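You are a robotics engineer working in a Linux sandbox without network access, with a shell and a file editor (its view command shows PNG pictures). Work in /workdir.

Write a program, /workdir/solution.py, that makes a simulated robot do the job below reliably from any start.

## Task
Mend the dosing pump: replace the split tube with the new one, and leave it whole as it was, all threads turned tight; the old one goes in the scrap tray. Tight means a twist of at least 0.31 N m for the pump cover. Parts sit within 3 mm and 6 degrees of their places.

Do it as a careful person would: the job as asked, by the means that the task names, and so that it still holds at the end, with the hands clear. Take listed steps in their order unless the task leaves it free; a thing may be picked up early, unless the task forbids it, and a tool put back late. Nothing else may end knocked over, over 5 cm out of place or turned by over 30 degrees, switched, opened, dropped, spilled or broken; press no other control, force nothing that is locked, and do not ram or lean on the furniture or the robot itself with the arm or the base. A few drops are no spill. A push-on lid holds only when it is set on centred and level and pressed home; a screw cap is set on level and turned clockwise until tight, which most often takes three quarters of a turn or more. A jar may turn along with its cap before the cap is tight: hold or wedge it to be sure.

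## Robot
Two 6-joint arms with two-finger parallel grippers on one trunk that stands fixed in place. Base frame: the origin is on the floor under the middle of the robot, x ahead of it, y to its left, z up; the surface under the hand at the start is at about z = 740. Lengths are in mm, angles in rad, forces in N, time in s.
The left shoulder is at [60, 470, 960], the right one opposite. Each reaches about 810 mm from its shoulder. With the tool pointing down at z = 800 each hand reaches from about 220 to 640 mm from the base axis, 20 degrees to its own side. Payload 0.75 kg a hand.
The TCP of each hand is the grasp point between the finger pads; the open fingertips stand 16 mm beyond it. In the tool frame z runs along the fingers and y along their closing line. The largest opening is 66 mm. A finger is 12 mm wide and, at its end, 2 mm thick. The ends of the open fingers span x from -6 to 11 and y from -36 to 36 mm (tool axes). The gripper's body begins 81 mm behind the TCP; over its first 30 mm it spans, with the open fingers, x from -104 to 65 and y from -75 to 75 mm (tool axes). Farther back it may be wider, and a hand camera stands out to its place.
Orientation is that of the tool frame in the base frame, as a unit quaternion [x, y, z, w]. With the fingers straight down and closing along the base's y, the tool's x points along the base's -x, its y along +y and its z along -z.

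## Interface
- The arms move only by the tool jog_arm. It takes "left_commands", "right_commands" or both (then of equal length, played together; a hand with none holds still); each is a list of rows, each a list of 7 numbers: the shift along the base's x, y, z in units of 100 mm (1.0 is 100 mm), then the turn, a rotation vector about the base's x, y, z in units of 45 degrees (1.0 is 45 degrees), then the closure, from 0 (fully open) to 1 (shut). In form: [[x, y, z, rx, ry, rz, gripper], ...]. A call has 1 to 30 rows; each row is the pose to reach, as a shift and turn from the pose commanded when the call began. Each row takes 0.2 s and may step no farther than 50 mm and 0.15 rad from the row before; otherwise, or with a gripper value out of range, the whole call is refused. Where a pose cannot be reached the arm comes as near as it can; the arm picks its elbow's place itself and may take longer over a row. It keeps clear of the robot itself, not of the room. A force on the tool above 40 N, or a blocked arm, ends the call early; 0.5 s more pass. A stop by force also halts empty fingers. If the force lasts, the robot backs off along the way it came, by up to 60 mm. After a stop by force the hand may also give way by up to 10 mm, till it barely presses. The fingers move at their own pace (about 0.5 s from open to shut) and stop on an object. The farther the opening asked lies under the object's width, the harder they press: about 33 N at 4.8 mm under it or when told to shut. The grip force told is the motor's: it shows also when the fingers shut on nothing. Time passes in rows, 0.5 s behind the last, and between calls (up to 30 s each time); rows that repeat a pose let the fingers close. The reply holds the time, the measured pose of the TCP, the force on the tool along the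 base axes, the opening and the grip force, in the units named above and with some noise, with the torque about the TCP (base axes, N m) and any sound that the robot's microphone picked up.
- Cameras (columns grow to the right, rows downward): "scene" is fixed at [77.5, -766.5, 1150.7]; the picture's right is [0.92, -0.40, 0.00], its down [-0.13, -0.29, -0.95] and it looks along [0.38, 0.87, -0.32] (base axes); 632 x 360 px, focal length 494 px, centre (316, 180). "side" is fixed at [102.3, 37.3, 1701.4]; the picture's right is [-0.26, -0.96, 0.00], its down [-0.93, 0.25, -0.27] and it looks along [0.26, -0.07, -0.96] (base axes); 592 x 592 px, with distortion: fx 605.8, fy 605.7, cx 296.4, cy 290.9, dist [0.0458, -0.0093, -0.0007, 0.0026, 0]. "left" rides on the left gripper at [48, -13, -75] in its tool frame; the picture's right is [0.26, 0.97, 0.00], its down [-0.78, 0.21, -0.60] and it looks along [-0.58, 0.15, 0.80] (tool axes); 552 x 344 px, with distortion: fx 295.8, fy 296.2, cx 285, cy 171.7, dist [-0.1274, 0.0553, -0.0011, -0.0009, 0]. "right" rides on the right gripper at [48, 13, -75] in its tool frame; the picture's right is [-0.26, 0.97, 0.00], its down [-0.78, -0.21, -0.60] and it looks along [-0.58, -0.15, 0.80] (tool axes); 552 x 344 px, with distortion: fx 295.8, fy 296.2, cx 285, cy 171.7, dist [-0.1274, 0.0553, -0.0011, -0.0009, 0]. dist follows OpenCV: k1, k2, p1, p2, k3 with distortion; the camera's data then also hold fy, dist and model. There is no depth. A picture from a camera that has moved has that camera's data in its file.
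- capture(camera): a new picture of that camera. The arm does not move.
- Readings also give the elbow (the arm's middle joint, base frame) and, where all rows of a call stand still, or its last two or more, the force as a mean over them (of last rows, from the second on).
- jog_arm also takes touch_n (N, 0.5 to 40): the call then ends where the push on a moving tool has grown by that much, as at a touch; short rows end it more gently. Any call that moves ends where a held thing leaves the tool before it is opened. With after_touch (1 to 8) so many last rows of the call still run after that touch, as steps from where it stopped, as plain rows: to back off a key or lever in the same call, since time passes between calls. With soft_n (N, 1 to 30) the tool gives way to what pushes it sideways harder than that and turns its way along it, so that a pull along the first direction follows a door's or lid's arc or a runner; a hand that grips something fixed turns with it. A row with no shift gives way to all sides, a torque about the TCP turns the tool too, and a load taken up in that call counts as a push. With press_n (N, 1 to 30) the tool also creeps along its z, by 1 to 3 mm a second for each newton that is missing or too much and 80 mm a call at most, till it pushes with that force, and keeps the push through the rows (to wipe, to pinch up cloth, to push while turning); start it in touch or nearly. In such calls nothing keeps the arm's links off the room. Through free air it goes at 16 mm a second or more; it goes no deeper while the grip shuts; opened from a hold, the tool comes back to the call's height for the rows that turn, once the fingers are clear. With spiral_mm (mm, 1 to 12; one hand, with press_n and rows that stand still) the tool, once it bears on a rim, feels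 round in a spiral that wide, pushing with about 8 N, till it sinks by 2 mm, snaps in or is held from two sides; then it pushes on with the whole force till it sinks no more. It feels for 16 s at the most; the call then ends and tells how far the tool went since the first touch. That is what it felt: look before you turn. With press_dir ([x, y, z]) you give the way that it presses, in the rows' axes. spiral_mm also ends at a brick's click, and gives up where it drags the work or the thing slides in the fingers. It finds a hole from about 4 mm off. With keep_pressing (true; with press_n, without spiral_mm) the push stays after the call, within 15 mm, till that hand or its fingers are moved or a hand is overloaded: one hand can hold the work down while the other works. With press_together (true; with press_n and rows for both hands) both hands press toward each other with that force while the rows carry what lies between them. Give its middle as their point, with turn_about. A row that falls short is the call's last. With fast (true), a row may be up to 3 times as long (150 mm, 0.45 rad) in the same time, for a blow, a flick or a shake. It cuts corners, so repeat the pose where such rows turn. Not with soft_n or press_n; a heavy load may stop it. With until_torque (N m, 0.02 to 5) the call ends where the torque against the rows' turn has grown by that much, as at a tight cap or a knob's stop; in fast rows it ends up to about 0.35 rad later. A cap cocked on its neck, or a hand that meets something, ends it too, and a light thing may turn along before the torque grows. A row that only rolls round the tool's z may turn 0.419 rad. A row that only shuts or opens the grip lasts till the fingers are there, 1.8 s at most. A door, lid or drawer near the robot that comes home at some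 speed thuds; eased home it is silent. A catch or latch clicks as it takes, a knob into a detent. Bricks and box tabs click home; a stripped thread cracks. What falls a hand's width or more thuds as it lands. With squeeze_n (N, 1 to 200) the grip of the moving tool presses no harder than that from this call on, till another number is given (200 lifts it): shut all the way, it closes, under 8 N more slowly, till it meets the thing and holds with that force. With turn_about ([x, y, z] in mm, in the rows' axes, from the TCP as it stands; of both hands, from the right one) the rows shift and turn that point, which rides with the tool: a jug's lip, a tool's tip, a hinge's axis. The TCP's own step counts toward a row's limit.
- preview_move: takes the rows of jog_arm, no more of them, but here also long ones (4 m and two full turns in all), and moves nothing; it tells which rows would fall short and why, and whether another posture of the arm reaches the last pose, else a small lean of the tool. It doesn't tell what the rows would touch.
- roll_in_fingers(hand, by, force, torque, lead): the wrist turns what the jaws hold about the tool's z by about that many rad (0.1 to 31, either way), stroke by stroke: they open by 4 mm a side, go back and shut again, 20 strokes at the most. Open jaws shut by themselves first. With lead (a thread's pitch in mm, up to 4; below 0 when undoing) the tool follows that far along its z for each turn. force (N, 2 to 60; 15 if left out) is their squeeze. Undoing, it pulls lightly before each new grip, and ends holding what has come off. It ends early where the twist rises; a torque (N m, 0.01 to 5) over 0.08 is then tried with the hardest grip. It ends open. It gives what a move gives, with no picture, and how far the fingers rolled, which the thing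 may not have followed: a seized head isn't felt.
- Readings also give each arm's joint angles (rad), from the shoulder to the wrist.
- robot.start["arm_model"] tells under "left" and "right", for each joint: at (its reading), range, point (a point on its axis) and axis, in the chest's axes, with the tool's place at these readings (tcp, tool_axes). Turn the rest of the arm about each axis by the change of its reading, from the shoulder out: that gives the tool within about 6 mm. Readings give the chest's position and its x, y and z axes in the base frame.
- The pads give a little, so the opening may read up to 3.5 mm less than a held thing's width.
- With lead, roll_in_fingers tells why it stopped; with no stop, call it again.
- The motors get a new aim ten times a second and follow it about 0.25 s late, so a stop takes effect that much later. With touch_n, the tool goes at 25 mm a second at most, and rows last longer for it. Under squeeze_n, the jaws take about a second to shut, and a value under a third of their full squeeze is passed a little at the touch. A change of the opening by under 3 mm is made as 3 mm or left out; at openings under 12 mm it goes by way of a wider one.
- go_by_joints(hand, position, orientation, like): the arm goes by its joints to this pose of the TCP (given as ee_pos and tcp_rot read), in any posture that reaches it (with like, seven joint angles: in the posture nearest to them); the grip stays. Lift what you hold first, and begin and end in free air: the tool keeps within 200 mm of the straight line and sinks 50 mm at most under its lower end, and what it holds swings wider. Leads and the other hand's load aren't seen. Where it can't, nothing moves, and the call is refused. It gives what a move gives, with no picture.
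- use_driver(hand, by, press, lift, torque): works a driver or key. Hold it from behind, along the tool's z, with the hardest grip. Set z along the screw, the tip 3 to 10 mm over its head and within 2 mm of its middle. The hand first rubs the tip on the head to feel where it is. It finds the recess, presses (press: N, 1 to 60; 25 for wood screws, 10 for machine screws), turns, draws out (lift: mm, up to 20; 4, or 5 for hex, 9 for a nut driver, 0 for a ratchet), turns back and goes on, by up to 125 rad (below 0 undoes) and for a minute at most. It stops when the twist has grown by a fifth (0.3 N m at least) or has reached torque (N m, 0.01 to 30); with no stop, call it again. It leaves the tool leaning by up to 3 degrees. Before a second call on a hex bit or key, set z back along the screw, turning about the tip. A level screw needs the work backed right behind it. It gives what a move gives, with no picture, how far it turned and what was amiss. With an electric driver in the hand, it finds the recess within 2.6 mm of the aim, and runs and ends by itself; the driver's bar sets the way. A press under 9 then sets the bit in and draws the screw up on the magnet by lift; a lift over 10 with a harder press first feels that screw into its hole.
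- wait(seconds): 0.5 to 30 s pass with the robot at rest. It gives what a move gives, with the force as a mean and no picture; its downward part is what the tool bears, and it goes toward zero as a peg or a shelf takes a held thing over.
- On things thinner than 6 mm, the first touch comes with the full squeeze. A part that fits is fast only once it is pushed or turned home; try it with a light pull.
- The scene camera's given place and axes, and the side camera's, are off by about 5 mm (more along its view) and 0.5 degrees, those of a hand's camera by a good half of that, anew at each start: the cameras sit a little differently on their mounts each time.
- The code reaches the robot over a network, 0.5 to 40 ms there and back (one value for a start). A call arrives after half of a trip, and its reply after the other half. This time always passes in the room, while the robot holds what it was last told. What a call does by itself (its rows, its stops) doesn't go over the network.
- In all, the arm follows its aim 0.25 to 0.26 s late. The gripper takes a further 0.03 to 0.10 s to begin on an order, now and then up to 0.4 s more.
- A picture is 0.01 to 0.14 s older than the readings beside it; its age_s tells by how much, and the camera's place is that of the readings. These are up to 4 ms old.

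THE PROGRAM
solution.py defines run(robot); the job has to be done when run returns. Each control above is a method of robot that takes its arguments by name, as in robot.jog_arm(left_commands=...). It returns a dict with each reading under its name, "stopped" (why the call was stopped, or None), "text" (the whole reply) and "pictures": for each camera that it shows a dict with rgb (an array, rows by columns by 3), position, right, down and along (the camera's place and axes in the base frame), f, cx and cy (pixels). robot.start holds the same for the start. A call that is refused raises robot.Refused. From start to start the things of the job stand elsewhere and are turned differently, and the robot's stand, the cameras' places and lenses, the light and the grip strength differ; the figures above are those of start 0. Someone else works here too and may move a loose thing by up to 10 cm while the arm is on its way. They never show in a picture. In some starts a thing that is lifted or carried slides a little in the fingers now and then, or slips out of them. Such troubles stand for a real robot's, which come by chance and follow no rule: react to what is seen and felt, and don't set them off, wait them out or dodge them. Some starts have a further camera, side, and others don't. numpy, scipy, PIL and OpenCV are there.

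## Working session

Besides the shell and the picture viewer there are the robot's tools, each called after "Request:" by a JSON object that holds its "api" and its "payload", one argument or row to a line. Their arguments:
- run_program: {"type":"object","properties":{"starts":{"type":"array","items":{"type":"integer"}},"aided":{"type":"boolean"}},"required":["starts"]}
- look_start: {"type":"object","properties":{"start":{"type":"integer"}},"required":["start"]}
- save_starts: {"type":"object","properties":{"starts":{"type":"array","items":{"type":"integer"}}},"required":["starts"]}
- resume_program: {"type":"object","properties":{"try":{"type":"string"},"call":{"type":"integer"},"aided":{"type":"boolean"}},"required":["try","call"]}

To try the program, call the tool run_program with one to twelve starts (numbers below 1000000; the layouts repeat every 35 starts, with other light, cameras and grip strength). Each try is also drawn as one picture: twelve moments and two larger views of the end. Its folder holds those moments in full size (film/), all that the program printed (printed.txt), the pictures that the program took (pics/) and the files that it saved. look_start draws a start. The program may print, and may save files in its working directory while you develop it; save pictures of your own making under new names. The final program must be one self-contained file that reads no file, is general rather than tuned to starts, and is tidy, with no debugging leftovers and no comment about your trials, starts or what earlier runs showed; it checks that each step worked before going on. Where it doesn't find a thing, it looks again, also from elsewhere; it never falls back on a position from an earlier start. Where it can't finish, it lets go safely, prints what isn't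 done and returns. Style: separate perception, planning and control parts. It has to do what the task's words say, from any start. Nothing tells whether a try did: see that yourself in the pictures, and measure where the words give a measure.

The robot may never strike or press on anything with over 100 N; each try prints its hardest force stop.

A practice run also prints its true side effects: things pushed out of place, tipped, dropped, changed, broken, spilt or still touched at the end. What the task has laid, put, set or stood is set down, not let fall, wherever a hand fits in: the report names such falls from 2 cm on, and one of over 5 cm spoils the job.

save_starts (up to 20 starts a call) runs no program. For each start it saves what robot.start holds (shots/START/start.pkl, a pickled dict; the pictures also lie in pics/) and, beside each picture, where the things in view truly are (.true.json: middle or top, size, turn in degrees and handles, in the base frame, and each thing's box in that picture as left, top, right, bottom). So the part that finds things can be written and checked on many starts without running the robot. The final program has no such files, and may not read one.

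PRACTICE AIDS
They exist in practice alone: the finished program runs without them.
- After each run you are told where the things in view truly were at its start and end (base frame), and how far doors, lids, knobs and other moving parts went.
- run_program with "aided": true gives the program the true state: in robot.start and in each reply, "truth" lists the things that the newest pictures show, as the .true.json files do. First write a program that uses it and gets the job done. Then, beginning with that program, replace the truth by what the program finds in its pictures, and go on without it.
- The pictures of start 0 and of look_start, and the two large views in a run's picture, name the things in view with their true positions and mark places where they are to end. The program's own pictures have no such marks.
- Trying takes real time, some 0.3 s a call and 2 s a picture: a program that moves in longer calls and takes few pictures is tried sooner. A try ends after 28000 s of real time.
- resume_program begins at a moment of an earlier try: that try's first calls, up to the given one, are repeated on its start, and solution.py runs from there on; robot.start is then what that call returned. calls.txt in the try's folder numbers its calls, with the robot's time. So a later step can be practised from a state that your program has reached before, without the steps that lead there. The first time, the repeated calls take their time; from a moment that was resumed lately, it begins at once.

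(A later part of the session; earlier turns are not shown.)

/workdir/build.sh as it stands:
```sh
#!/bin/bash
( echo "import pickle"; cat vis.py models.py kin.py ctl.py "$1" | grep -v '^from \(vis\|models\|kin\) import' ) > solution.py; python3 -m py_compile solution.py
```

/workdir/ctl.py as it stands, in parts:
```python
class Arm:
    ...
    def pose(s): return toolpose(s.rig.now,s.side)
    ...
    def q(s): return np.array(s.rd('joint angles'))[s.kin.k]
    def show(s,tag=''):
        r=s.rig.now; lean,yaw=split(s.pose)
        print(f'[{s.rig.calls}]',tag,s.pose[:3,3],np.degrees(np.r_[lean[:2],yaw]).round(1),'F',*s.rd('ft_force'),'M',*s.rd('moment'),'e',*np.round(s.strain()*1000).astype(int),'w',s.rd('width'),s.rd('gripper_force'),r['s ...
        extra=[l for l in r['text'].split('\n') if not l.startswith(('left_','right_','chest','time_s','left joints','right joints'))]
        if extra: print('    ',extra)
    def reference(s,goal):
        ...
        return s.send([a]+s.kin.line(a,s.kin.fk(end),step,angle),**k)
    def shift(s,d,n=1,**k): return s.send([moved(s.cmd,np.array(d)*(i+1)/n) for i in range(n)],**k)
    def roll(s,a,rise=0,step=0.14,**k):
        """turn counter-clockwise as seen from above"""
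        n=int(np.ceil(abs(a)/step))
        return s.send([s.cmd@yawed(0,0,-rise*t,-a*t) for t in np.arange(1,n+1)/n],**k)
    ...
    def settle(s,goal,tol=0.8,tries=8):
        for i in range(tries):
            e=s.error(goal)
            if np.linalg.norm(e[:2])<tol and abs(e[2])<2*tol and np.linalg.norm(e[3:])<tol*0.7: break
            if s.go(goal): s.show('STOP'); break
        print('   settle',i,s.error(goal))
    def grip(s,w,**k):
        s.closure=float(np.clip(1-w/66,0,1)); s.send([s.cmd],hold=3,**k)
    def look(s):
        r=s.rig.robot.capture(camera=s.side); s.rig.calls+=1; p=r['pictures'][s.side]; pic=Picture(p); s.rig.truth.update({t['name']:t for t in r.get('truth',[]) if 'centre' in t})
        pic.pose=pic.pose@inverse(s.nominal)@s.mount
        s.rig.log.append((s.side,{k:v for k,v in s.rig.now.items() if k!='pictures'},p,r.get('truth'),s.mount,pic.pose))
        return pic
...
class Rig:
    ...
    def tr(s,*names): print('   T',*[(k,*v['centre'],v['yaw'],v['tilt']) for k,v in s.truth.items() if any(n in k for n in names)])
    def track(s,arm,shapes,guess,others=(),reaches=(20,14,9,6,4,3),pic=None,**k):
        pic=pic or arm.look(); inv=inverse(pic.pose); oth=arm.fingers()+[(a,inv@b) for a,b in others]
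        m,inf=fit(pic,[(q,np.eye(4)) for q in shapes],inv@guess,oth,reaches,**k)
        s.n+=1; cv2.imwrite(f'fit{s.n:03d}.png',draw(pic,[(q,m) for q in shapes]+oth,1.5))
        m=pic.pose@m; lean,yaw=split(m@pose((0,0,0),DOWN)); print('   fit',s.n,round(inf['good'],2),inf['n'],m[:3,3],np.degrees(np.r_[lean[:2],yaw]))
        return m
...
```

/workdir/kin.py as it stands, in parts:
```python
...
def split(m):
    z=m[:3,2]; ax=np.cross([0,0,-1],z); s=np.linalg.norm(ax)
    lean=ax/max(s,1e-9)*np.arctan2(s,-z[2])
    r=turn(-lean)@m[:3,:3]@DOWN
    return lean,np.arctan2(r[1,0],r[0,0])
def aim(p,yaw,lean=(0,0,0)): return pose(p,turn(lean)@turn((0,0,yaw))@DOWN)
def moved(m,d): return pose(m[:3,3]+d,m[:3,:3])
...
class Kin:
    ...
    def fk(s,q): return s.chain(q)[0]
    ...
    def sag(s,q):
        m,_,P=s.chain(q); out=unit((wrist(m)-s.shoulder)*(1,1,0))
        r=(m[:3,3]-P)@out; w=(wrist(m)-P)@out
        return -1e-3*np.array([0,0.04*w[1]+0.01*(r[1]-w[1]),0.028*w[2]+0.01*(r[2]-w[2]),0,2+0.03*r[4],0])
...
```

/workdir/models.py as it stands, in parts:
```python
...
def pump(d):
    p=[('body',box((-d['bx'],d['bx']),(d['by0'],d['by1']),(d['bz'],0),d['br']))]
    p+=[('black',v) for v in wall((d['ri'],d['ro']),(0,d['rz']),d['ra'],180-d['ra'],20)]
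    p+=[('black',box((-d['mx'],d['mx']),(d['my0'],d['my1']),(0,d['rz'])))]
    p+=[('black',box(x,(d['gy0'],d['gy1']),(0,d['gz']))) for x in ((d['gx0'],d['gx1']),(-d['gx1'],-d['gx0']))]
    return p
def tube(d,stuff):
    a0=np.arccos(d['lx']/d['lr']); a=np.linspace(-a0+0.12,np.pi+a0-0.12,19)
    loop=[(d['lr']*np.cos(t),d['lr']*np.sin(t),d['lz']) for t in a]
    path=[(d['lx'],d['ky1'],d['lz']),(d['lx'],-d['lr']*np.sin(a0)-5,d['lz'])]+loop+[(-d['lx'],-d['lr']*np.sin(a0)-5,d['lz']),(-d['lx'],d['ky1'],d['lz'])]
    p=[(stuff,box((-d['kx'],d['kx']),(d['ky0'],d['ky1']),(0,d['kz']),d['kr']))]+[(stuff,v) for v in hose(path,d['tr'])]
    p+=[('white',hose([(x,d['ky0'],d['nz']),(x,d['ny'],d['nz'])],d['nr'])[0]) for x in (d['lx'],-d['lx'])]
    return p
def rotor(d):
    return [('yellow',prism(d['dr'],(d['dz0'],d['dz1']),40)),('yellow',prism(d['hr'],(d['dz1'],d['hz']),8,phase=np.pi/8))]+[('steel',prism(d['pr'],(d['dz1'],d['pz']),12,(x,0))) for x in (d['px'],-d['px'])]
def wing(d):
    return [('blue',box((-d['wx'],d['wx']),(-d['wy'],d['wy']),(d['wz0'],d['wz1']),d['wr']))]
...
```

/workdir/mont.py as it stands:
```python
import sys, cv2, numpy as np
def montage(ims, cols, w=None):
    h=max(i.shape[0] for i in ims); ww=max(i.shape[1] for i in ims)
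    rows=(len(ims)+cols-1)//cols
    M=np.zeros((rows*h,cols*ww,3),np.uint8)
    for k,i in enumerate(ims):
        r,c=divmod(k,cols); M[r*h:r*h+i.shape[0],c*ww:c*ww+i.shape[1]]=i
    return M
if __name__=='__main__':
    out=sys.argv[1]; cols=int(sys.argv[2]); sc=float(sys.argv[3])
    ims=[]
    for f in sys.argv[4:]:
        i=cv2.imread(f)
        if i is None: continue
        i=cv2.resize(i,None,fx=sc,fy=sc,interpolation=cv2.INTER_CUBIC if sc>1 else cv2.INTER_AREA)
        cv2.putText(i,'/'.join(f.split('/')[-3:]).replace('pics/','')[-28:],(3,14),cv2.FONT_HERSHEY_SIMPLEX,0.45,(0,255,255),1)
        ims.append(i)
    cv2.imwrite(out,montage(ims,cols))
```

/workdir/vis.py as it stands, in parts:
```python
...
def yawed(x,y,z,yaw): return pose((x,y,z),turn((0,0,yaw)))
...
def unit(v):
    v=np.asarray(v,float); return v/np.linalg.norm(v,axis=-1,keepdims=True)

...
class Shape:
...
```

```bash
cd /workdir; cat runs/011_start0/printed.txt | sed "s/'//g; s/pump //g; s/  */ /g" | cut -c1-170
```

```text
calib right 0.97 [ 46.44 10.5 -74.16]
calib left 0.99 [ 51.65 -12.93 -76.57]
 fit 1 0.49 654 [367.41 -6.35 808.48] [ 1.67 -0.02 -92.29]
 settle 1 [ 0.08 -0.77 2.43 -0.04 -0.39 -0.11]
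 fit 2 0.5 706 [367.66 -7.37 808.87] [ 1.4 -0.02 -92.6 ]
 settle 6 [-0.26 -0.48 -1.15 -0.06 0.18 -0.08]
 fit 3 0.44 680 [368.18 -7.67 808.33] [ 1.49 -0.1 -92.41]
[15] gripped [367.9 -8.5 876. ] [ 1.5 -0.2 -92.5] F -1.0 -1.7 2.9 M -0.02 0.15 0.05 e -5 13 -14 -6 9 10 w 11.0 32.7 
[17] stroke [369.4 -8.7 879.1] [ 1.3 -0.6 -135.8] F -5.2 -5.7 1.3 M 0.0 -0.32 -0.18 e -3 12 -10 0 10 -2 w 11.0 33.4 
 T (dosing pump, 355.0, -14.0, 789.0, -91.0, 0) (cover, 370.0, -15.0, 853.0, -135.0, 0)
 fit 4 0.79 373 [368.21 -8.43 809.75] [ 2.32 -1.16 -92.12]
 fit 5 1.0 72 [369.2 -8.98 810.1 ] [ 0.58 -0.71 -136.17]
[[ 0.72 0.7 -0.03 0.5 ]
 [-0.7 0.72 0.01 1.02]
 [ 0.03 0.02 1. 0.36]
 [ 0. 0. 0. 1. ]]
yaw 2.391811618183659 2.398407346410207
 settle 7 [ 0.69 1.04 0.38 0.07 -0.24 0.02]
[33] gripped [365. -13. 879.4] [ 1.9 -1. 45.3] F 4.9 4.9 0.6 M 0.1 0.0 0.06 e 0 -17 6 4 -1 3 w 11.0 32.9 
[34] turn [366.8 -13.9 879.7] [ 2. -1.1 73.2] F 5.3 6.5 -0.2 M -0.05 0.3 -0.18 e 4 -17 2 5 2 -8 w 11.0 32.8 
 T (dosing pump, 355.0, -14.0, 789.0, -91.0, 0) (cover, 370.0, -15.0, 853.0, -106.0, 0)
[36] turn [368.1 -14.2 880. ] [ 2.2 -1.5 101.8] F 9.6 13.5 -0.5 M -0.12 0.0 -0.11 e 5 -13 -2 8 10 -9 w 11.0 33.2 
 T (dosing pump, 355.0, -14.0, 789.0, -91.0, 0) (cover, 369.0, -15.0, 854.0, -77.0, 0)
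[38] turn [369.4 -13.5 880.5] [ 2.3 -1.8 130.7] F 9.2 11.5 -0.2 M -0.03 -0.01 -0.14 e 5 -14 -2 11 15 -6 w 11.0 33.1 
 T (dosing pump, 355.0, -14.0, 789.0, -91.0, 0) (cover, 369.0, -15.0, 854.0, -48.0, 1)
[40] turn [370.2 -12.7 881.3] [ 2.9 -1.8 159. ] F 3.9 3.9 -2.5 M 0.34 -0.24 -0.14 e 7 -11 -5 8 27 -9 w 11.0 32.8 
 T (dosing pump, 355.0, -14.0, 789.0, -91.0, 0) (cover, 369.0, -15.0, 855.0, -20.0, 2)
[42] turn [370.4 -11.4 881.8] [ 3.2 -1.8 -172.2] F 8.1 11.2 -4.3 M 0.07 -0.17 -0.12 e 7 -12 -5 5 32 -6 w 11.0 32.8 
 T (dosing pump, 355.0, -15.0, 789.0, -91.0, 0) (cover, 369.0, -16.0, 855.0, 9.0, 3)
[44] turn [366.2 -14.2 882.3] [ 2.5 -1. -143.3] F -1.2 -1.9 -2.6 M 0.09 -0.15 -0.08 e 5 -8 -10 -1 11 0 w 11.0 33.0 
 T (dosing pump, 355.0, -15.0, 789.0, -91.0, 0) (cover, 365.0, -21.0, 856.0, 38.0, 3)
[46] lift [365.8 -14.7 887.1] [ 2.5 -1.1 -143.3] F 4.2 5.3 -3.3 M 0.09 -0.08 -0.04 e 5 -15 -15 -1 17 0 w 11.0 32.8 
 T (dosing pump, 355.0, -15.0, 789.0, -91.0, 0) (cover, 365.0, -21.0, 860.0, 38.0, 3)
[48] lift [364.9 -15.6 891.1] [ 2.5 -1. -143.2] F 0.5 0.9 -5.2 M 0.09 -0.06 -0.07 e 4 -16 -19 -1 15 0 w 11.0 33.0 
 T (dosing pump, 355.0, -15.0, 789.0, -91.0, 0) (cover, 364.0, -22.0, 865.0, 38.0, 3)
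[50] lift [365.2 -15.4 897. ] [ 2.5 -1. -143.2] F -0.2 1.4 -6.9 M 0.08 -0.05 -0.08 e 5 -19 -11 -1 9 0 w 11.0 32.8 
 T (dosing pump, 355.0, -15.0, 789.0, -91.0, 0) (cover, 364.0, -22.0, 871.0, 38.0, 3)
[52] lift [366. -13.6 904.3] [ 3. -1.3 -143.1] F 2.7 1.3 -4.2 M 0.06 -0.11 -0.09 e 5 -17 -10 -2 8 2 w 11.0 33.1 
 T (dosing pump, 355.0, -15.0, 789.0, -91.0, 0) (cover, 365.0, -20.0, 878.0, 38.0, 3)
[54] up [366.3 -13.7 967.5] [ 3.4 -1.4 -143. ] F 0.9 1.0 -4.4 M 0.07 -0.1 -0.05 e 5 -15 -18 -2 12 4 w 11.0 33.1 
 T (dosing pump, 355.0, -15.0, 789.0, -91.0, 0) (cover, 365.0, -19.0, 941.0, 38.0, 4)
 T (cover, 340.0, -338.0, 780.0, -89.0, 1)
[60] down [ 339.6 -340.6 787.6] [ 3.2 -1.6 89.7] F 2.7 2.9 -3.0 M 0.21 -0.24 -0.08 e 0 0 0 0 0 0 w 11.0 32.8 stopped in row 6 (right hand): the force on the tool changed 
 ["stopped in row 6 (right hand): the force on the tool changed by as much as was asked; the commanded pose now lies on the rows line, as far along as the tool got"]
 T (cover, 340.0, -339.0, 764.0, -89.0, 0)
 T (cover, 340.0, -339.0, 763.0, -89.0, 0)
 fit 6 0.71 587 [370.44 -9.37 810.31] [ 1.9 -0.66 -92.67]
 fit 7 0.71 607 [366.77 -8.99 809.29] [ 1.42 -0.35 -92.64]
 fit 8 0.52 637 [367.23 -6.34 808.26] [ 1.33 0.28 -92.5 ]
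 fit 9 0.51 683 [367.91 -7.43 808.59] [ 2.56 -0.55 -92.46]
 settle 4 [-0.06 0.09 0.03 0.14 -0.01 0.13]
 fit 10 0.55 608 [368.29 -7.51 808.78] [ 1.42 -0.08 -92. ]
 settle 5 [-0.76 -0.08 -1.06 -0.19 0.44 0.12]
[86] gripped [368.5 -4.7 850.3] [ 1.6 -0.4 -92.1] F -9.0 -13.4 0.4 M 0.06 -0.1 0.04 e -10 35 -52 7 31 -7 w 20.0 33.1 
 T (dosing pump, 355.0, -15.0, 789.0, -91.0, 0) (rotor, 370.0, -14.0, 825.0, -91.0, 1)
[88] lift [369.1 -4.4 854.5] [ 1.4 -0.1 -92.2] F -2.3 -3.4 -4.9 M 0.07 -0.05 0.07 e -10 7 -48 7 22 -6 w 20.0 33.1 
 T (dosing pump, 355.0, -15.0, 789.0, -91.0, 0) (rotor, 370.0, -14.0, 830.0, -91.0, 1) (split tube, 343.0, -14.0, 826.0, -91.0, 1)
[90] lift [369.2 -4.4 854.9] [ 1.4 -0.1 -92.2] F -1.8 -1.4 -7.7 M 0.11 0.0 0.11 e -10 4 -65 7 31 -8 w 20.0 32.9 
 T (dosing pump, 355.0, -15.0, 789.0, -91.0, 0) (rotor, 370.0, -14.0, 830.0, -91.0, 1) (split tube, 343.0, -14.0, 826.0, -91.0, 2)
[92] lift [368.9 -4.5 857. ] [ 1.4 -0.1 -92.2] F -1.1 -1.3 -8.0 M 0.08 -0.02 0.11 e -10 1 -64 9 31 -8 w 20.0 33.2 
 T (dosing pump, 355.0, -14.0, 789.0, -91.0, 0) (rotor, 370.0, -14.0, 832.0, -91.0, 1) (split tube, 343.0, -14.0, 828.0, -91.0, 2)
[94] lift [369. -4.4 861.2] [ 1.5 -0.3 -92.3] F 0.8 2.2 -6.1 M 0.09 0.0 0.09 e -10 5 -65 9 34 -8 w 20.0 32.8 
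 T (dosing pump, 355.0, -14.0, 789.0, -91.0, 0) (rotor, 371.0, -14.0, 836.0, -91.0, 1) (split tube, 343.0, -14.0, 832.0, -91.0, 3)
[96] lift [369.8 -3.7 868.1] [ 1.4 -0.5 -92.2] F -2.2 -2.3 -5.7 M 0.04 0.01 0.12 e -10 2 -54 9 24 -9 w 20.0 33.2 
 T (dosing pump, 355.0, -14.0, 789.0, -91.0, 0) (rotor, 371.0, -14.0, 843.0, -91.0, 1) (split tube, 344.0, -13.0, 840.0, -91.0, 1)
[98] lift [369.9 -3.9 870.1] [ 1.6 -0.5 -92.3] F -1.0 -0.3 -8.8 M 0.03 0.0 -0.08 e -10 3 -71 9 31 -9 w 20.0 33.4 
 T (dosing pump, 355.0, -14.0, 789.0, -91.0, 0) (rotor, 371.0, -14.0, 845.0, -91.0, 1) (split tube, 344.0, -13.0, 843.0, -91.0, 2)
[100] up [371.4 -2.9 939.2] [ 2.7 -1.3 -92.2] F 0.5 1.1 -4.6 M 0.14 -0.03 0.08 e -10 22 -80 11 46 -3 w 20.0 33.2 
 T (dosing pump, 355.0, -14.0, 789.0, -91.0, 0) (rotor, 373.0, -12.0, 914.0, -91.0, 1) (split tube, 358.0, -15.0, 837.0, -89.0, 18)
 T (rotor, 448.0, -329.0, 769.0, 91.0, 3)
[112] down [ 449.6 -332.1 780.9] [ 2.5 -1. 90.3] F 3.2 0.2 1.5 M -0.1 0.22 0.03 e 0 0 0 0 0 0 w 20.0 33.3 stopped in row 5 (right hand): the force on the tool changed by 
 ["stopped in row 5 (right hand): the force on the tool changed by as much as was asked; the commanded pose now lies on the rows line, as far along as the tool got"]
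 T (rotor, 449.0, -328.0, 758.0, 92.0, 3)
 T (rotor, 449.0, -328.0, 758.0, 92.0, 0)
 T (rotor, 449.0, -328.0, 758.0, 92.0, 0)
 fit 11 0.35 642 [370.34 -9.69 810.75] [ 1.22 -1.27 -93.7 ]
 fit 12 0.34 657 [366.64 -9.07 808.99] [ 2.47 -0.34 -92.17]
 fit 13 0.2 716 [365.74 -12.26 807.93] [ 0.74 3.37 -96.11]
 fit 14 0.17 589 [365.91 -12.3 809.25] [ 6.47 0.62 -96.14]
 settle 3 [ 0.07 0.13 -1.02 -0.22 0. 0.04]
 fit 15 0.16 457 [363.25 -13.99 804.84] [ -3.4 -1.5 -95.84]
 settle 7 [ 0.9 -0.7 2.53 0.18 0.17 -0.4 ]
[140] gripped [291. -0.6 833.1] [ -3.4 -1.7 -95.5] F 3.4 5.8 -0.1 M -0.1 0.0 0.06 e -5 -13 -10 2 8 2 w 14.0 32.7 
 T (dosing pump, 355.0, -14.0, 789.0, -91.0, 0) (split tube, 338.0, -14.0, 823.0, -92.0, 0)
[142] lift [291.1 -0.8 835.9] [ -3.5 -1.6 -95.5] F 0.0 1.5 -6.1 M 0.13 -0.05 0.11 e -5 -17 -12 2 6 1 w 14.0 33.3 
 T (dosing pump, 355.0, -14.0, 789.0, -91.0, 0) (split tube, 338.0, -14.0, 825.0, -92.0, 0)
[144] lift [291.2 -0.8 840.1] [ -3.4 -1.7 -95.5] F 2.0 4.6 -5.3 M 0.07 -0.02 0.09 e -5 -13 -15 2 10 1 w 14.0 33.2 
 T (dosing pump, 355.0, -14.0, 789.0, -91.0, 0) (split tube, 338.0, -14.0, 830.0, -92.0, 1)
[146] lift [291. -0.7 843.9] [ -3.4 -1.7 -95.5] F -0.3 1.5 -5.5 M 0.1 -0.12 0.1 e -5 -17 -12 0 8 0 w 14.0 32.9 
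 T (dosing pump, 355.0, -14.0, 789.0, -91.0, 0) (split tube, 338.0, -14.0, 833.0, -92.0, 1)
[148] lift [291. -0.4 847.6] [ -3.4 -1.7 -95.7] F -0.1 0.3 -6.6 M 0.09 -0.1 0.07 e -5 -16 -13 0 7 0 w 14.0 33.0 
 T (dosing pump, 355.0, -14.0, 789.0, -91.0, 0) (split tube, 338.0, -14.0, 837.0, -92.0, 1)
[150] lift [291. -0.6 852.8] [ -3.2 -1.7 -95.7] F 0.7 3.1 -4.7 M 0.1 -0.08 0.05 e -5 -14 -13 0 7 0 w 14.0 33.1 
 T (dosing pump, 355.0, -14.0, 789.0, -91.0, 0) (split tube, 338.0, -14.0, 843.0, -92.0, 1)
[152] lift [291.3 -0.1 858.1] [ -3.3 -1.7 -95.8] F 0.6 2.3 -5.1 M 0.1 -0.1 0.04 e -5 -16 -10 0 3 -1 w 14.0 33.0 
 T (dosing pump, 355.0, -14.0, 789.0, -91.0, 0) (split tube, 338.0, -14.0, 848.0, -93.0, 1)
[154] up [292. 0.6 920.2] [ -2.7 -2. -96. ] F -0.2 -0.1 -4.4 M 0.13 -0.1 -0.1 e -3 -10 -18 3 13 -10 w 14.0 32.8 
 T (dosing pump, 355.0, -14.0, 789.0, -91.0, 0) (split tube, 339.0, -13.0, 910.0, -93.0, 1)
[160] down [ 354.7 -193. 774.4] [ 0.7 -0.5 -87.6] F 0.0 1.0 -0.1 M 0.02 -0.12 0.0 e 0 0 0 0 0 0 w 13.8 33.4 stopped in row 10 (right hand): the force on the tool changed 
 ["stopped in row 10 (right hand): the force on the tool changed by as much as was asked; the commanded pose now lies on the rows line, as far along as the tool got"]
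 T (split tube, 400.0, -200.0, 765.0, -86.0, 2)
 T (split tube, 400.0, -200.0, 764.0, -86.0, 0)
 fit 16 0.56 490 [369.82 -9.27 810.22] [ 1.79 -0.65 -92.94]
 fit 17 0.55 449 [366.89 -8.71 808.75] [ 1.4 -0.81 -92.72]
 fit 18 0.55 581 [366.4 -9.92 808.48] [ 1.88 -1. -92.64]
 fit 19 0.55 542 [366.92 -6.45 809.51] [ -0.12 -0.2 -92.29]
 fit 20 0.65 390 [366.05 -8.82 809.69] [ -0.9 -1.46 -91.86]
 fit 21 0.4 541 [367.14 -6.56 808.55] [ 0.9 -0.5 -91.6]
```

```bash
cd /workdir; ls runs/011_start0/pics | grep png | tr '\n' ' '; python3 mont.py v/m.png 2 1 runs/011_start0/fit0{06,07,11,12,16,17}.png
```

```text
000_left.png 000_right.png 000_scene.png 000_side.png 004_right.png 006_right.png 017_right.png 022_right.png 027_right.png 028_right.png 043_right.png 045_right.png 047_right.png 049_right.png 052_right.png 054_right.png 056_right.png 058_right.png 061_right.png 063_right.png 065_right.png 068_right.png 070_right.png 072_right.png 076_right.png 078_right.png 081_right.png 083_right.png 086_right.png 088_right.png 095_right.png 103_right.png 105_right.png 108_right.png 110_right.png 112_right.png 114_right.png 116_right.png 119_right.png 121_left.png 124_left.png 129_right.png 131_right.png 133_right.png 137_right.png 139_right.png 141_right.png 144_right.png 146_right.png 148_right.png 154_right.png 165_right.png 167_right.png 169_right.png 171_right.png 174_right.png 176_right.png 178_right.png 180_right.png 182_right.png 184_right.png 187_right.png 191_right.png 195_right.png 197_right.png 199_right.png 202_right.png 204_right.png 206_right.png 
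```

View /workdir/v/m.png

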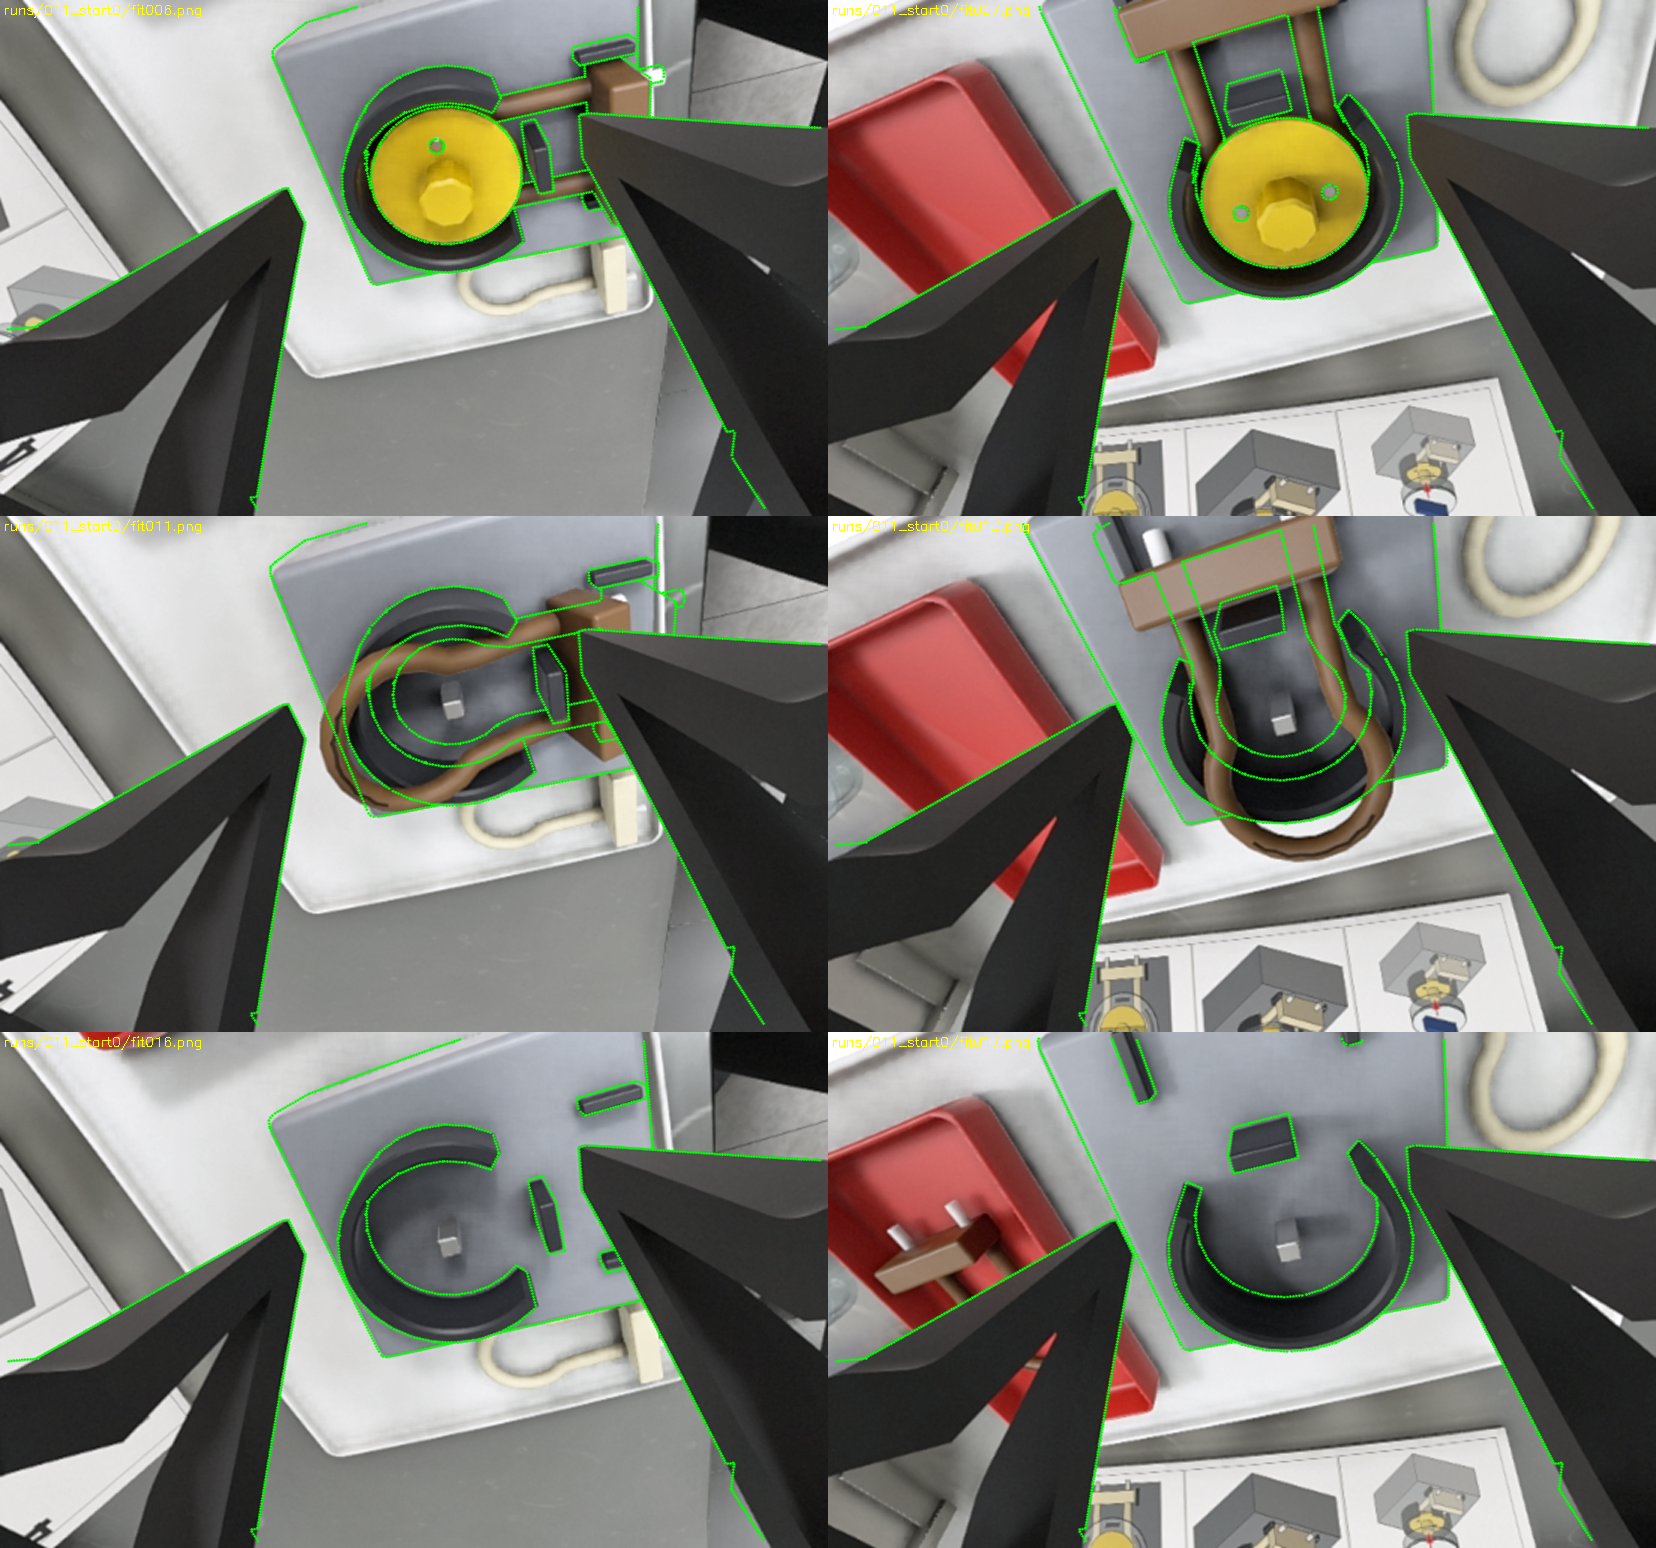

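```bash
cd /workdir; R=runs/011_start0/pics; python3 mont.py v/m.png 3 1 $R/{105_right,116_right,119_right,121_left,124_left,129_right,137_right,139_right,180_right}.png
```

```text
(no output)
```

View /workdir/v/m.png

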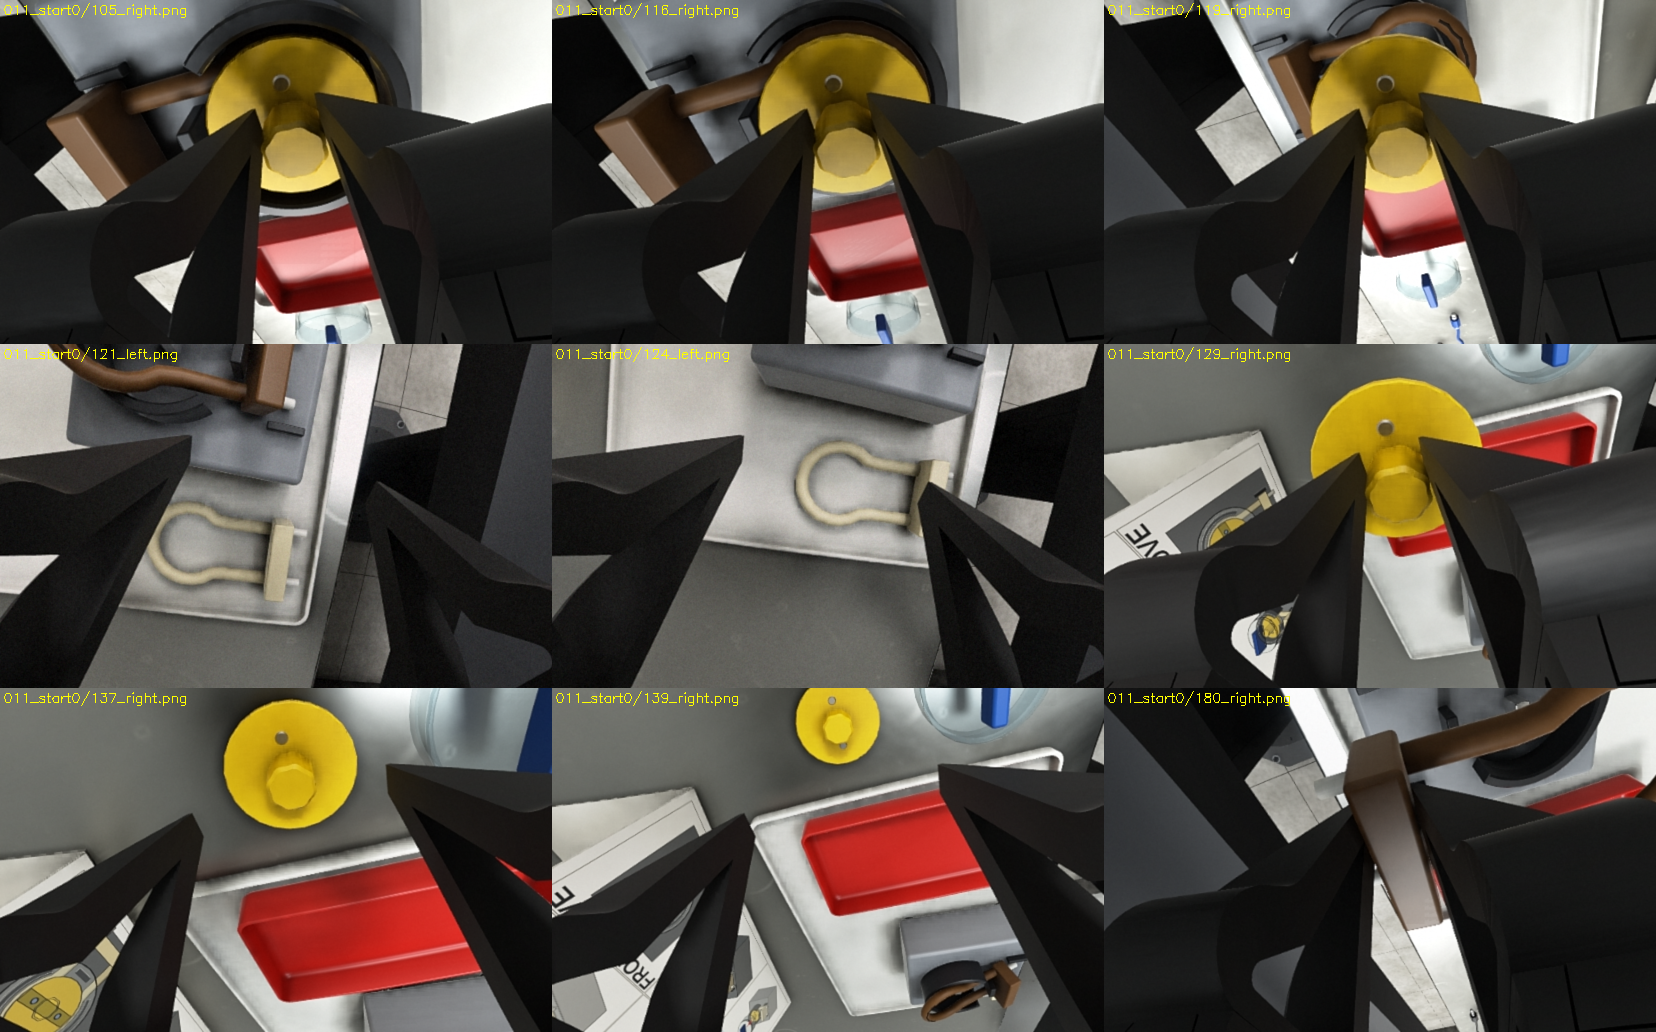

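```bash
cd /workdir; python3 - <<'E'
s=open('ctl.py').read()
s=s.replace("""        extra=[l for l in r['text'].split('\\n') if not l.startswith(('left_','right_','chest','time_s','left joints','right joints'))]""",
"""        extra=[l for l in r['text'].split('\\n') if not l.startswith(('left_','right_','chest','time_s','left joints','right joints','stopped'))]""")
s=s.replace("r['stopped'] or '')","(r['stopped'] or '')[:90])")
s=s.replace("    def shift(s,d","""    def travel(s,goal,**k):
        stop=s.go(goal,**k); s.cmd=s.kin.fk(s.q+s.kin.sag(s.q)+s.slack); return stop
    def shift(s,d""")
open('ctl.py','w').write(s)
E
cat > exp/e5.py <<'E'
def facing(p,direction,dist,up=(0,0,1)):
    z=unit(direction); x=unit(np.array(up)-z*(z@np.array(up)))
    return pose(np.array(p)-z*dist-x*25,np.column_stack([x,np.cross(z,x),z]))
def go(rig):
    A=Arm(rig,'right'); B=Arm(rig,'left'); d=D
    t=rig.truth['pump rotor']; W=yawed(*t['centre'][:2],805,np.radians(t['yaw']))
    P,T,R,G=[Shape(pump(d)),Shape(tube(d,'brown')),Shape(rotor(d)),Shape(wing(d))]; S=[P,T,R,G]
    t=rig.truth['new tube']; N=yawed(*t['centre'][:2],743,np.radians(t['yaw']))@pose((0,28,0)); NT=Shape(tube(d,'cream'))
    for x,y,z,yaw in ((-30,-30,110,0),(0,-70,80,np.pi/2),(0,0,90,-np.pi/2),(-25,-50,70,0)):
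        B.travel(N@aim((x,y,z),yaw)); N=rig.track(B,[NT],N,reaches=(30,20,14,9,6,4,3))
    B.travel(aim((300,330,1050),0))
    A.travel(W@aim((-30,0,130),0)); W=rig.track(A,S,W,reaches=(30,20,14,9,6,4,3))
    A.settle(W@aim((-10,0,100),0),1.5); W=rig.track(A,S,W)
    A.grip(40)
    A.go(W@aim((0,0,80),0)); A.settle(W@aim((0,0,66),0)); W=rig.track(A,S,W)
    A.grip(0)
    a=A.q[5]+2.95
    A.roll(a,rise=a*4/6.28)
    A.grip(40); A.go(moved(A.pose,(0,0,28)))
    A.roll(-np.pi,step=0.4)
    W=rig.track(A,[P,T,R],W,[(G,W@yawed(0,0,3.5,a))])
    A.go(W@aim((0,0,84),a-np.pi)); A.settle(W@aim((0,0,70),a-np.pi)); A.grip(0)
    A.roll(7.2-a,rise=0.5); A.go(moved(A.pose,(0,0,12))); A.look(); rig.tr('cover','dosing')
    if rig.truth['dosing pump']['centre'][2]>790: return
    def portrait():
        A.travel(moved(A.pose,(0,0,100))); c=A.pose[:3,3]-(0,0,30)
        for k,dz in enumerate((0,0.5)):
            g=facing(c,(0.2,-1,dz),70)
            if k==0: B.travel(facing(c,(0.2,-1,-0.5),170))
            B.travel(g); B.show('view'); B.look()
            A.roll(np.sign(A.q[5])*np.pi/2,step=0.4); B.look()
        B.travel(facing(c,(0.2,-1,-0.5),170)); B.travel(aim((300,330,1050),0))
    portrait()
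    lean,yaw=split(A.pose); A.travel(aim((340,-340,950),np.pi/2,lean))
    A.go(aim((340,-340,805),np.pi/2,lean))
    A.shift((0,0,-40),n=10,touch_n=5)
    A.grip(66); A.travel(moved(A.pose,(0,0,140)))
    A.travel(W@aim((-30,0,90),0)); W=rig.track(A,[P,T,R],W)
    A.grip(40); A.settle(W@aim((0,0,60),0)); W=rig.track(A,[P,T,R],W)
    A.settle(W@aim((-3,0,39),0),0.5); rig.track(A,[P,T,R],W); A.grip(0); A.show('gripped'); A.look(); rig.tr('rotor','split')
    g=A.pose
    for i in range(1,10):
        A.go(moved(g,W[:3,2]*3*i)); A.show('lift'); A.look(); rig.tr('rotor','split')
    portrait(); rig.tr('rotor','split')
    lean,yaw=split(A.pose); A.travel(aim((450,-330,920),np.pi/2,lean))
    A.go(aim((450,-330,795),np.pi/2,lean))
    A.shift((0,0,-40),n=10,touch_n=5)
    A.grip(66); A.travel(moved(A.pose,(0,0,140)))
    for x,y,z,yaw in ((40,0,100,np.pi),(0,-40,80,np.pi/2),(-40,0,80,0),(-20,-70,80,0)):
        A.travel(W@aim((x,y,z),yaw)); A.look()
E
./build.sh exp/e5.py; cat > pp.sh <<'E'
#!/bin/bash
sed "s/'//g; s/pump //g; s/  */ /g; s/\.0,/,/g" $(ls -d runs/* | tail -1)/printed.txt | cut -c1-${1:-170}
E
chmod +x pp.sh
```

```text
(no output)
```

Request:
{"api": "run_program", "payload": {
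  "starts": [0],
  "aided": true
}}

```text
start 0: the program ran to its end; ended at 181 s after 114 calls; force stops 1, the hardest at 41 N; side effects: none; picture: runs/012_start0/film.png
truly, at the start (base frame, mm): dosing pump middle [355.0, -15.0, 789.0], turned -91.0 degrees; new tube middle [329.0, 113.0, 760.0], turned -88.0 degrees; pump rotor middle [370.0, -15.0, 825.0], turned -91.0 degrees; pump cover middle [370.0, -15.0, 849.0], turned -91.0 degrees; split tube middle [342.0, -14.0, 822.0], turned -91.0 degrees; scrap tray top [397.0, -193.0, 749.0], turned -88.0 degrees; service tray middle [402.0, -45.0, 748.0], turned -88.0 degrees; scrap tray middle [397.0, -193.0, 760.0], turned -88.0 degrees
truly, at the end (base frame, mm): dosing pump middle [355.0, -15.0, 789.0], turned -91.0 degrees; new tube middle [329.0, 113.0, 760.0], turned -88.0 degrees; pump rotor middle [449.0, -326.0, 758.0], turned 91.0 degrees; pump cover middle [334.0, -343.0, 763.0], turned -89.0 degrees; split tube middle [345.0, -15.0, 833.0], turned -91.0 degrees; scrap tray top [398.0, -193.0, 749.0], turned -88.0 degrees; service tray middle [402.0, -45.0, 748.0], turned -88.0 degrees; scrap tray middle [398.0, -193.0, 760.0], turned -88.0 degrees; pump leaflet middle [710.0, -104.0, 873.0], turned -96.0 degrees
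 9 2 -8 -7 w 19.0 33.7 
   T ('pump rotor', 370.0, -15.0, 825.0, -91.0, 1) ('split tube', 343.0, -14.0, 822.0, -91.0, 0)
[72] lift [368.6  -2.5 851.2] [  1.3  -0.5 -91.5] F 9.1 14.5 -2.3 M -0.14 0.04 -0.05 e -3 -19 6 2 -8 -7 w 19.0 33.2 
   T ('pump rotor', 370.0, -14.0, 827.0, -91.0, 1) ('split tube', 343.0, -14.0, 824.0, -91.0, 0)
[74] lift [368.2  -3.3 851.5] [  1.1  -0.3 -91.5] F 1.5 1.7 -5.7 M 0.16 -0.12 -0.03 e -4 -24 0 0 -5 -7 w 19.0 33.2 
   T ('pump rotor', 370.0, -15.0, 828.0, -91.0, 1) ('split tube', 342.0, -15.0, 824.0, -91.0, 1)
[76] lift [368.7  -2.7 860.2] [  1.5  -0.5 -91.5] F 6.4 8.7 -4.8 M -0.05 -0.08 -0.08 e -2 -22 -1 -1 -6 -7 w 19.0 32.6 
   T ('pump rotor', 370.0, -14.0, 836.0, -91.0, 1) ('split tube', 343.0, -14.0, 832.0, -91.0, 2)
[78] lift [368.7  -2.7 860.2] [  1.5  -0.5 -91.5] F 6.2 8.6 -4.1 M -0.06 -0.08 -0.12 e -2 -21 -4 -3 0 -6 w 19.0 32.8 
   T ('pump rotor', 370.0, -14.0, 836.0, -91.0, 1) ('split tube', 343.0, -14.0, 832.0, -91.0, 3)
[80] lift [368.   -3.8 864.5] [  1.4  -0.4 -91.5] F 0.3 2.5 -5.2 M 0.08 -0.12 -0.04 e -1 -20 -7 -4 -1 -6 w 19.0 32.6 
   T ('pump rotor', 370.0, -16.0, 841.0, -91.0, 1) ('split tube', 342.0, -15.0, 836.0, -91.0, 3)
[82] lift [368.6  -3.6 867.4] [  1.2  -0.6 -91.5] F -6.1 -9.2 -2.0 M 0.13 -0.06 0.06 e -1 4 -10 -4 0 1 w 19.0 33.4 
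   T ('pump rotor', 370.0, -15.0, 844.0, -91.0, 1) ('split tube', 343.0, -15.0, 839.0, -91.0, 4)
[84] lift [369.5  -2.6 871.8] [  1.3  -0.7 -91.6] F -7.0 -10.9 -2.3 M 0.12 -0.03 0.09 e -1 3 -3 3 -2 -3 w 19.0 33.2 
   T ('pump rotor', 371.0, -14.0, 848.0, -91.0, 1) ('split tube', 343.0, -14.0, 842.0, -91.0, 6)
[86] lift [368.5  -3.5 873.5] [  1.1  -0.3 -91.5] F 8.1 13.5 -2.5 M 0.04 -0.02 -0.14 e -1 -22 9 3 -7 -7 w 19.0 33.4 
   T ('pump rotor', 370.0, -15.0, 850.0, -91.0, 1) ('split tube', 342.0, -15.0, 844.0, -91.0, 5)
[88] lift [368.5  -3.3 876.7] [  1.5  -0.7 -91.5] F 9.0 15.0 -2.3 M -0.08 0.06 -0.02 e -1 -19 6 2 -3 -7 w 19.0 33.4 
   T ('pump rotor', 370.0, -15.0, 853.0, -91.0, 1) ('split tube', 342.0, -14.0, 847.0, -91.0, 6)
[92] view [356.9  66.9 915.1] [-87.  -17.6 102.4] F -4.3 4.3 4.6 M 0.2 0.11 0.01 e 4 -5 -5 2 2 -5 w 66.0 0.0 
[96] view [366.1  55.4 902.2] [-112.6  -23.7  102.8] F 0.9 -1.1 0.2 M 0.5 0.28 0.09 e 0 0 0 0 0 0 w 66.0 0.1 stopped in row 10 (left hand): the force on the tool passed its limit at 41 N (the reading
     ['stops so far: 1, the hardest at 41 N']
   T ('pump rotor', 372.0, 0.0, 947.0, 88.0, 1) ('split tube', 345.0, -15.0, 833.0, -91.0, 12)
```

```bash
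cd /workdir; ./pp.sh | head -24; ls runs/012_start0/pics | grep left.png | tr '\n' ' '; python3 mont.py v/m.png 3 1 $(ls runs/012_start0/pics/*left.png | tail -12)
```

```text
calib right 0.97 [ 46.44 10.5 -74.16]
calib left 0.99 [ 51.65 -12.93 -76.57]
 fit 1 0.53 338 [354.45 120.72 744.93] [ 0.07 1.1 -83.43]
 fit 2 0.65 388 [352.09 121.46 743.15] [ -0.49 2.61 -84.5 ]
 fit 3 0.74 357 [355.84 116.57 746.12] [ -0.1 4.28 -84.77]
 fit 4 0.41 396 [354.96 121.67 745. ] [ -0.99 2.51 -83.58]
 fit 5 0.5 669 [367.53 -6.43 808.48] [ 1.52 0.03 -92.41]
 settle 3 [-1. 0.2 -2.89 -0.5 0.15 0.27]
 fit 6 0.53 701 [367.87 -7.39 808.36] [ 1.46 -0.04 -92.47]
 settle 4 [-0.17 -0.57 -0.27 0.16 -0. -0.2 ]
 fit 7 0.44 676 [368.09 -7.78 808.68] [ 1.6 -0.14 -92.44]
 fit 8 0.77 379 [367.86 -8.51 809.83] [ 2.37 -1.07 -92.11]
 settle 1 [-0.35 -0.6 -1.55 -0.28 -0.06 -0.16]
 T (dosing pump, 355, -14, 789, -91, 0) (cover, 366, -14, 863, -39, 1)
[39] view [351.2 55.6 939.9] [-87.7 -17.6 102. ] F -4.7 4.9 4.9 M 0.19 0.13 -0.03 e -1 7 -6 -1 2 -5 w 66.0 0.1 
[43] view [354.9 37. 914.2] [-113.7 -22.6 101.5] F -3.5 4.2 5.9 M 0.2 0.14 -0.08 e 0 8 -2 2 1 -5 w 66.0 0.2 
 fit 9 0.55 667 [367.29 -6.41 808.43] [ 1.55 0.07 -92.5 ]
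 settle 2 [-0.04 -0.43 0.7 -0.23 0.11 -0.07]
 fit 10 0.48 608 [368.14 -7.01 808.68] [ 0.88 -0.29 -91.71]
 settle 7 [-0.77 -1.61 -2.28 -0.16 0.13 0.08]
 fit 11 0.32 627 [367.14 -5.95 807.45] [ 7.57 -2.77 -91.83]
[70] gripped [368.7 -2.8 848.9] [ 1.3 -0.5 -91.5] F 8.2 13.5 0.0 M -0.13 0.07 -0.15 e -3 -16 9 2 -8 -7 w 19.0 33.7 
 T (rotor, 370, -15, 825, -91, 1) (split tube, 343, -14, 822, -91, 0)
[72] lift [368.6 -2.5 851.2] [ 1.3 -0.5 -91.5] F 9.1 14.5 -2.3 M -0.14 0.04 -0.05 e -3 -19 6 2 -8 -7 w 19.0 33.2 
000_left.png 002_left.png 005_left.png 009_left.png 011_left.png 051_left.png 053_left.png 056_left.png 058_left.png 115_left.png 117_left.png 119_left.png 122_left.png 
```

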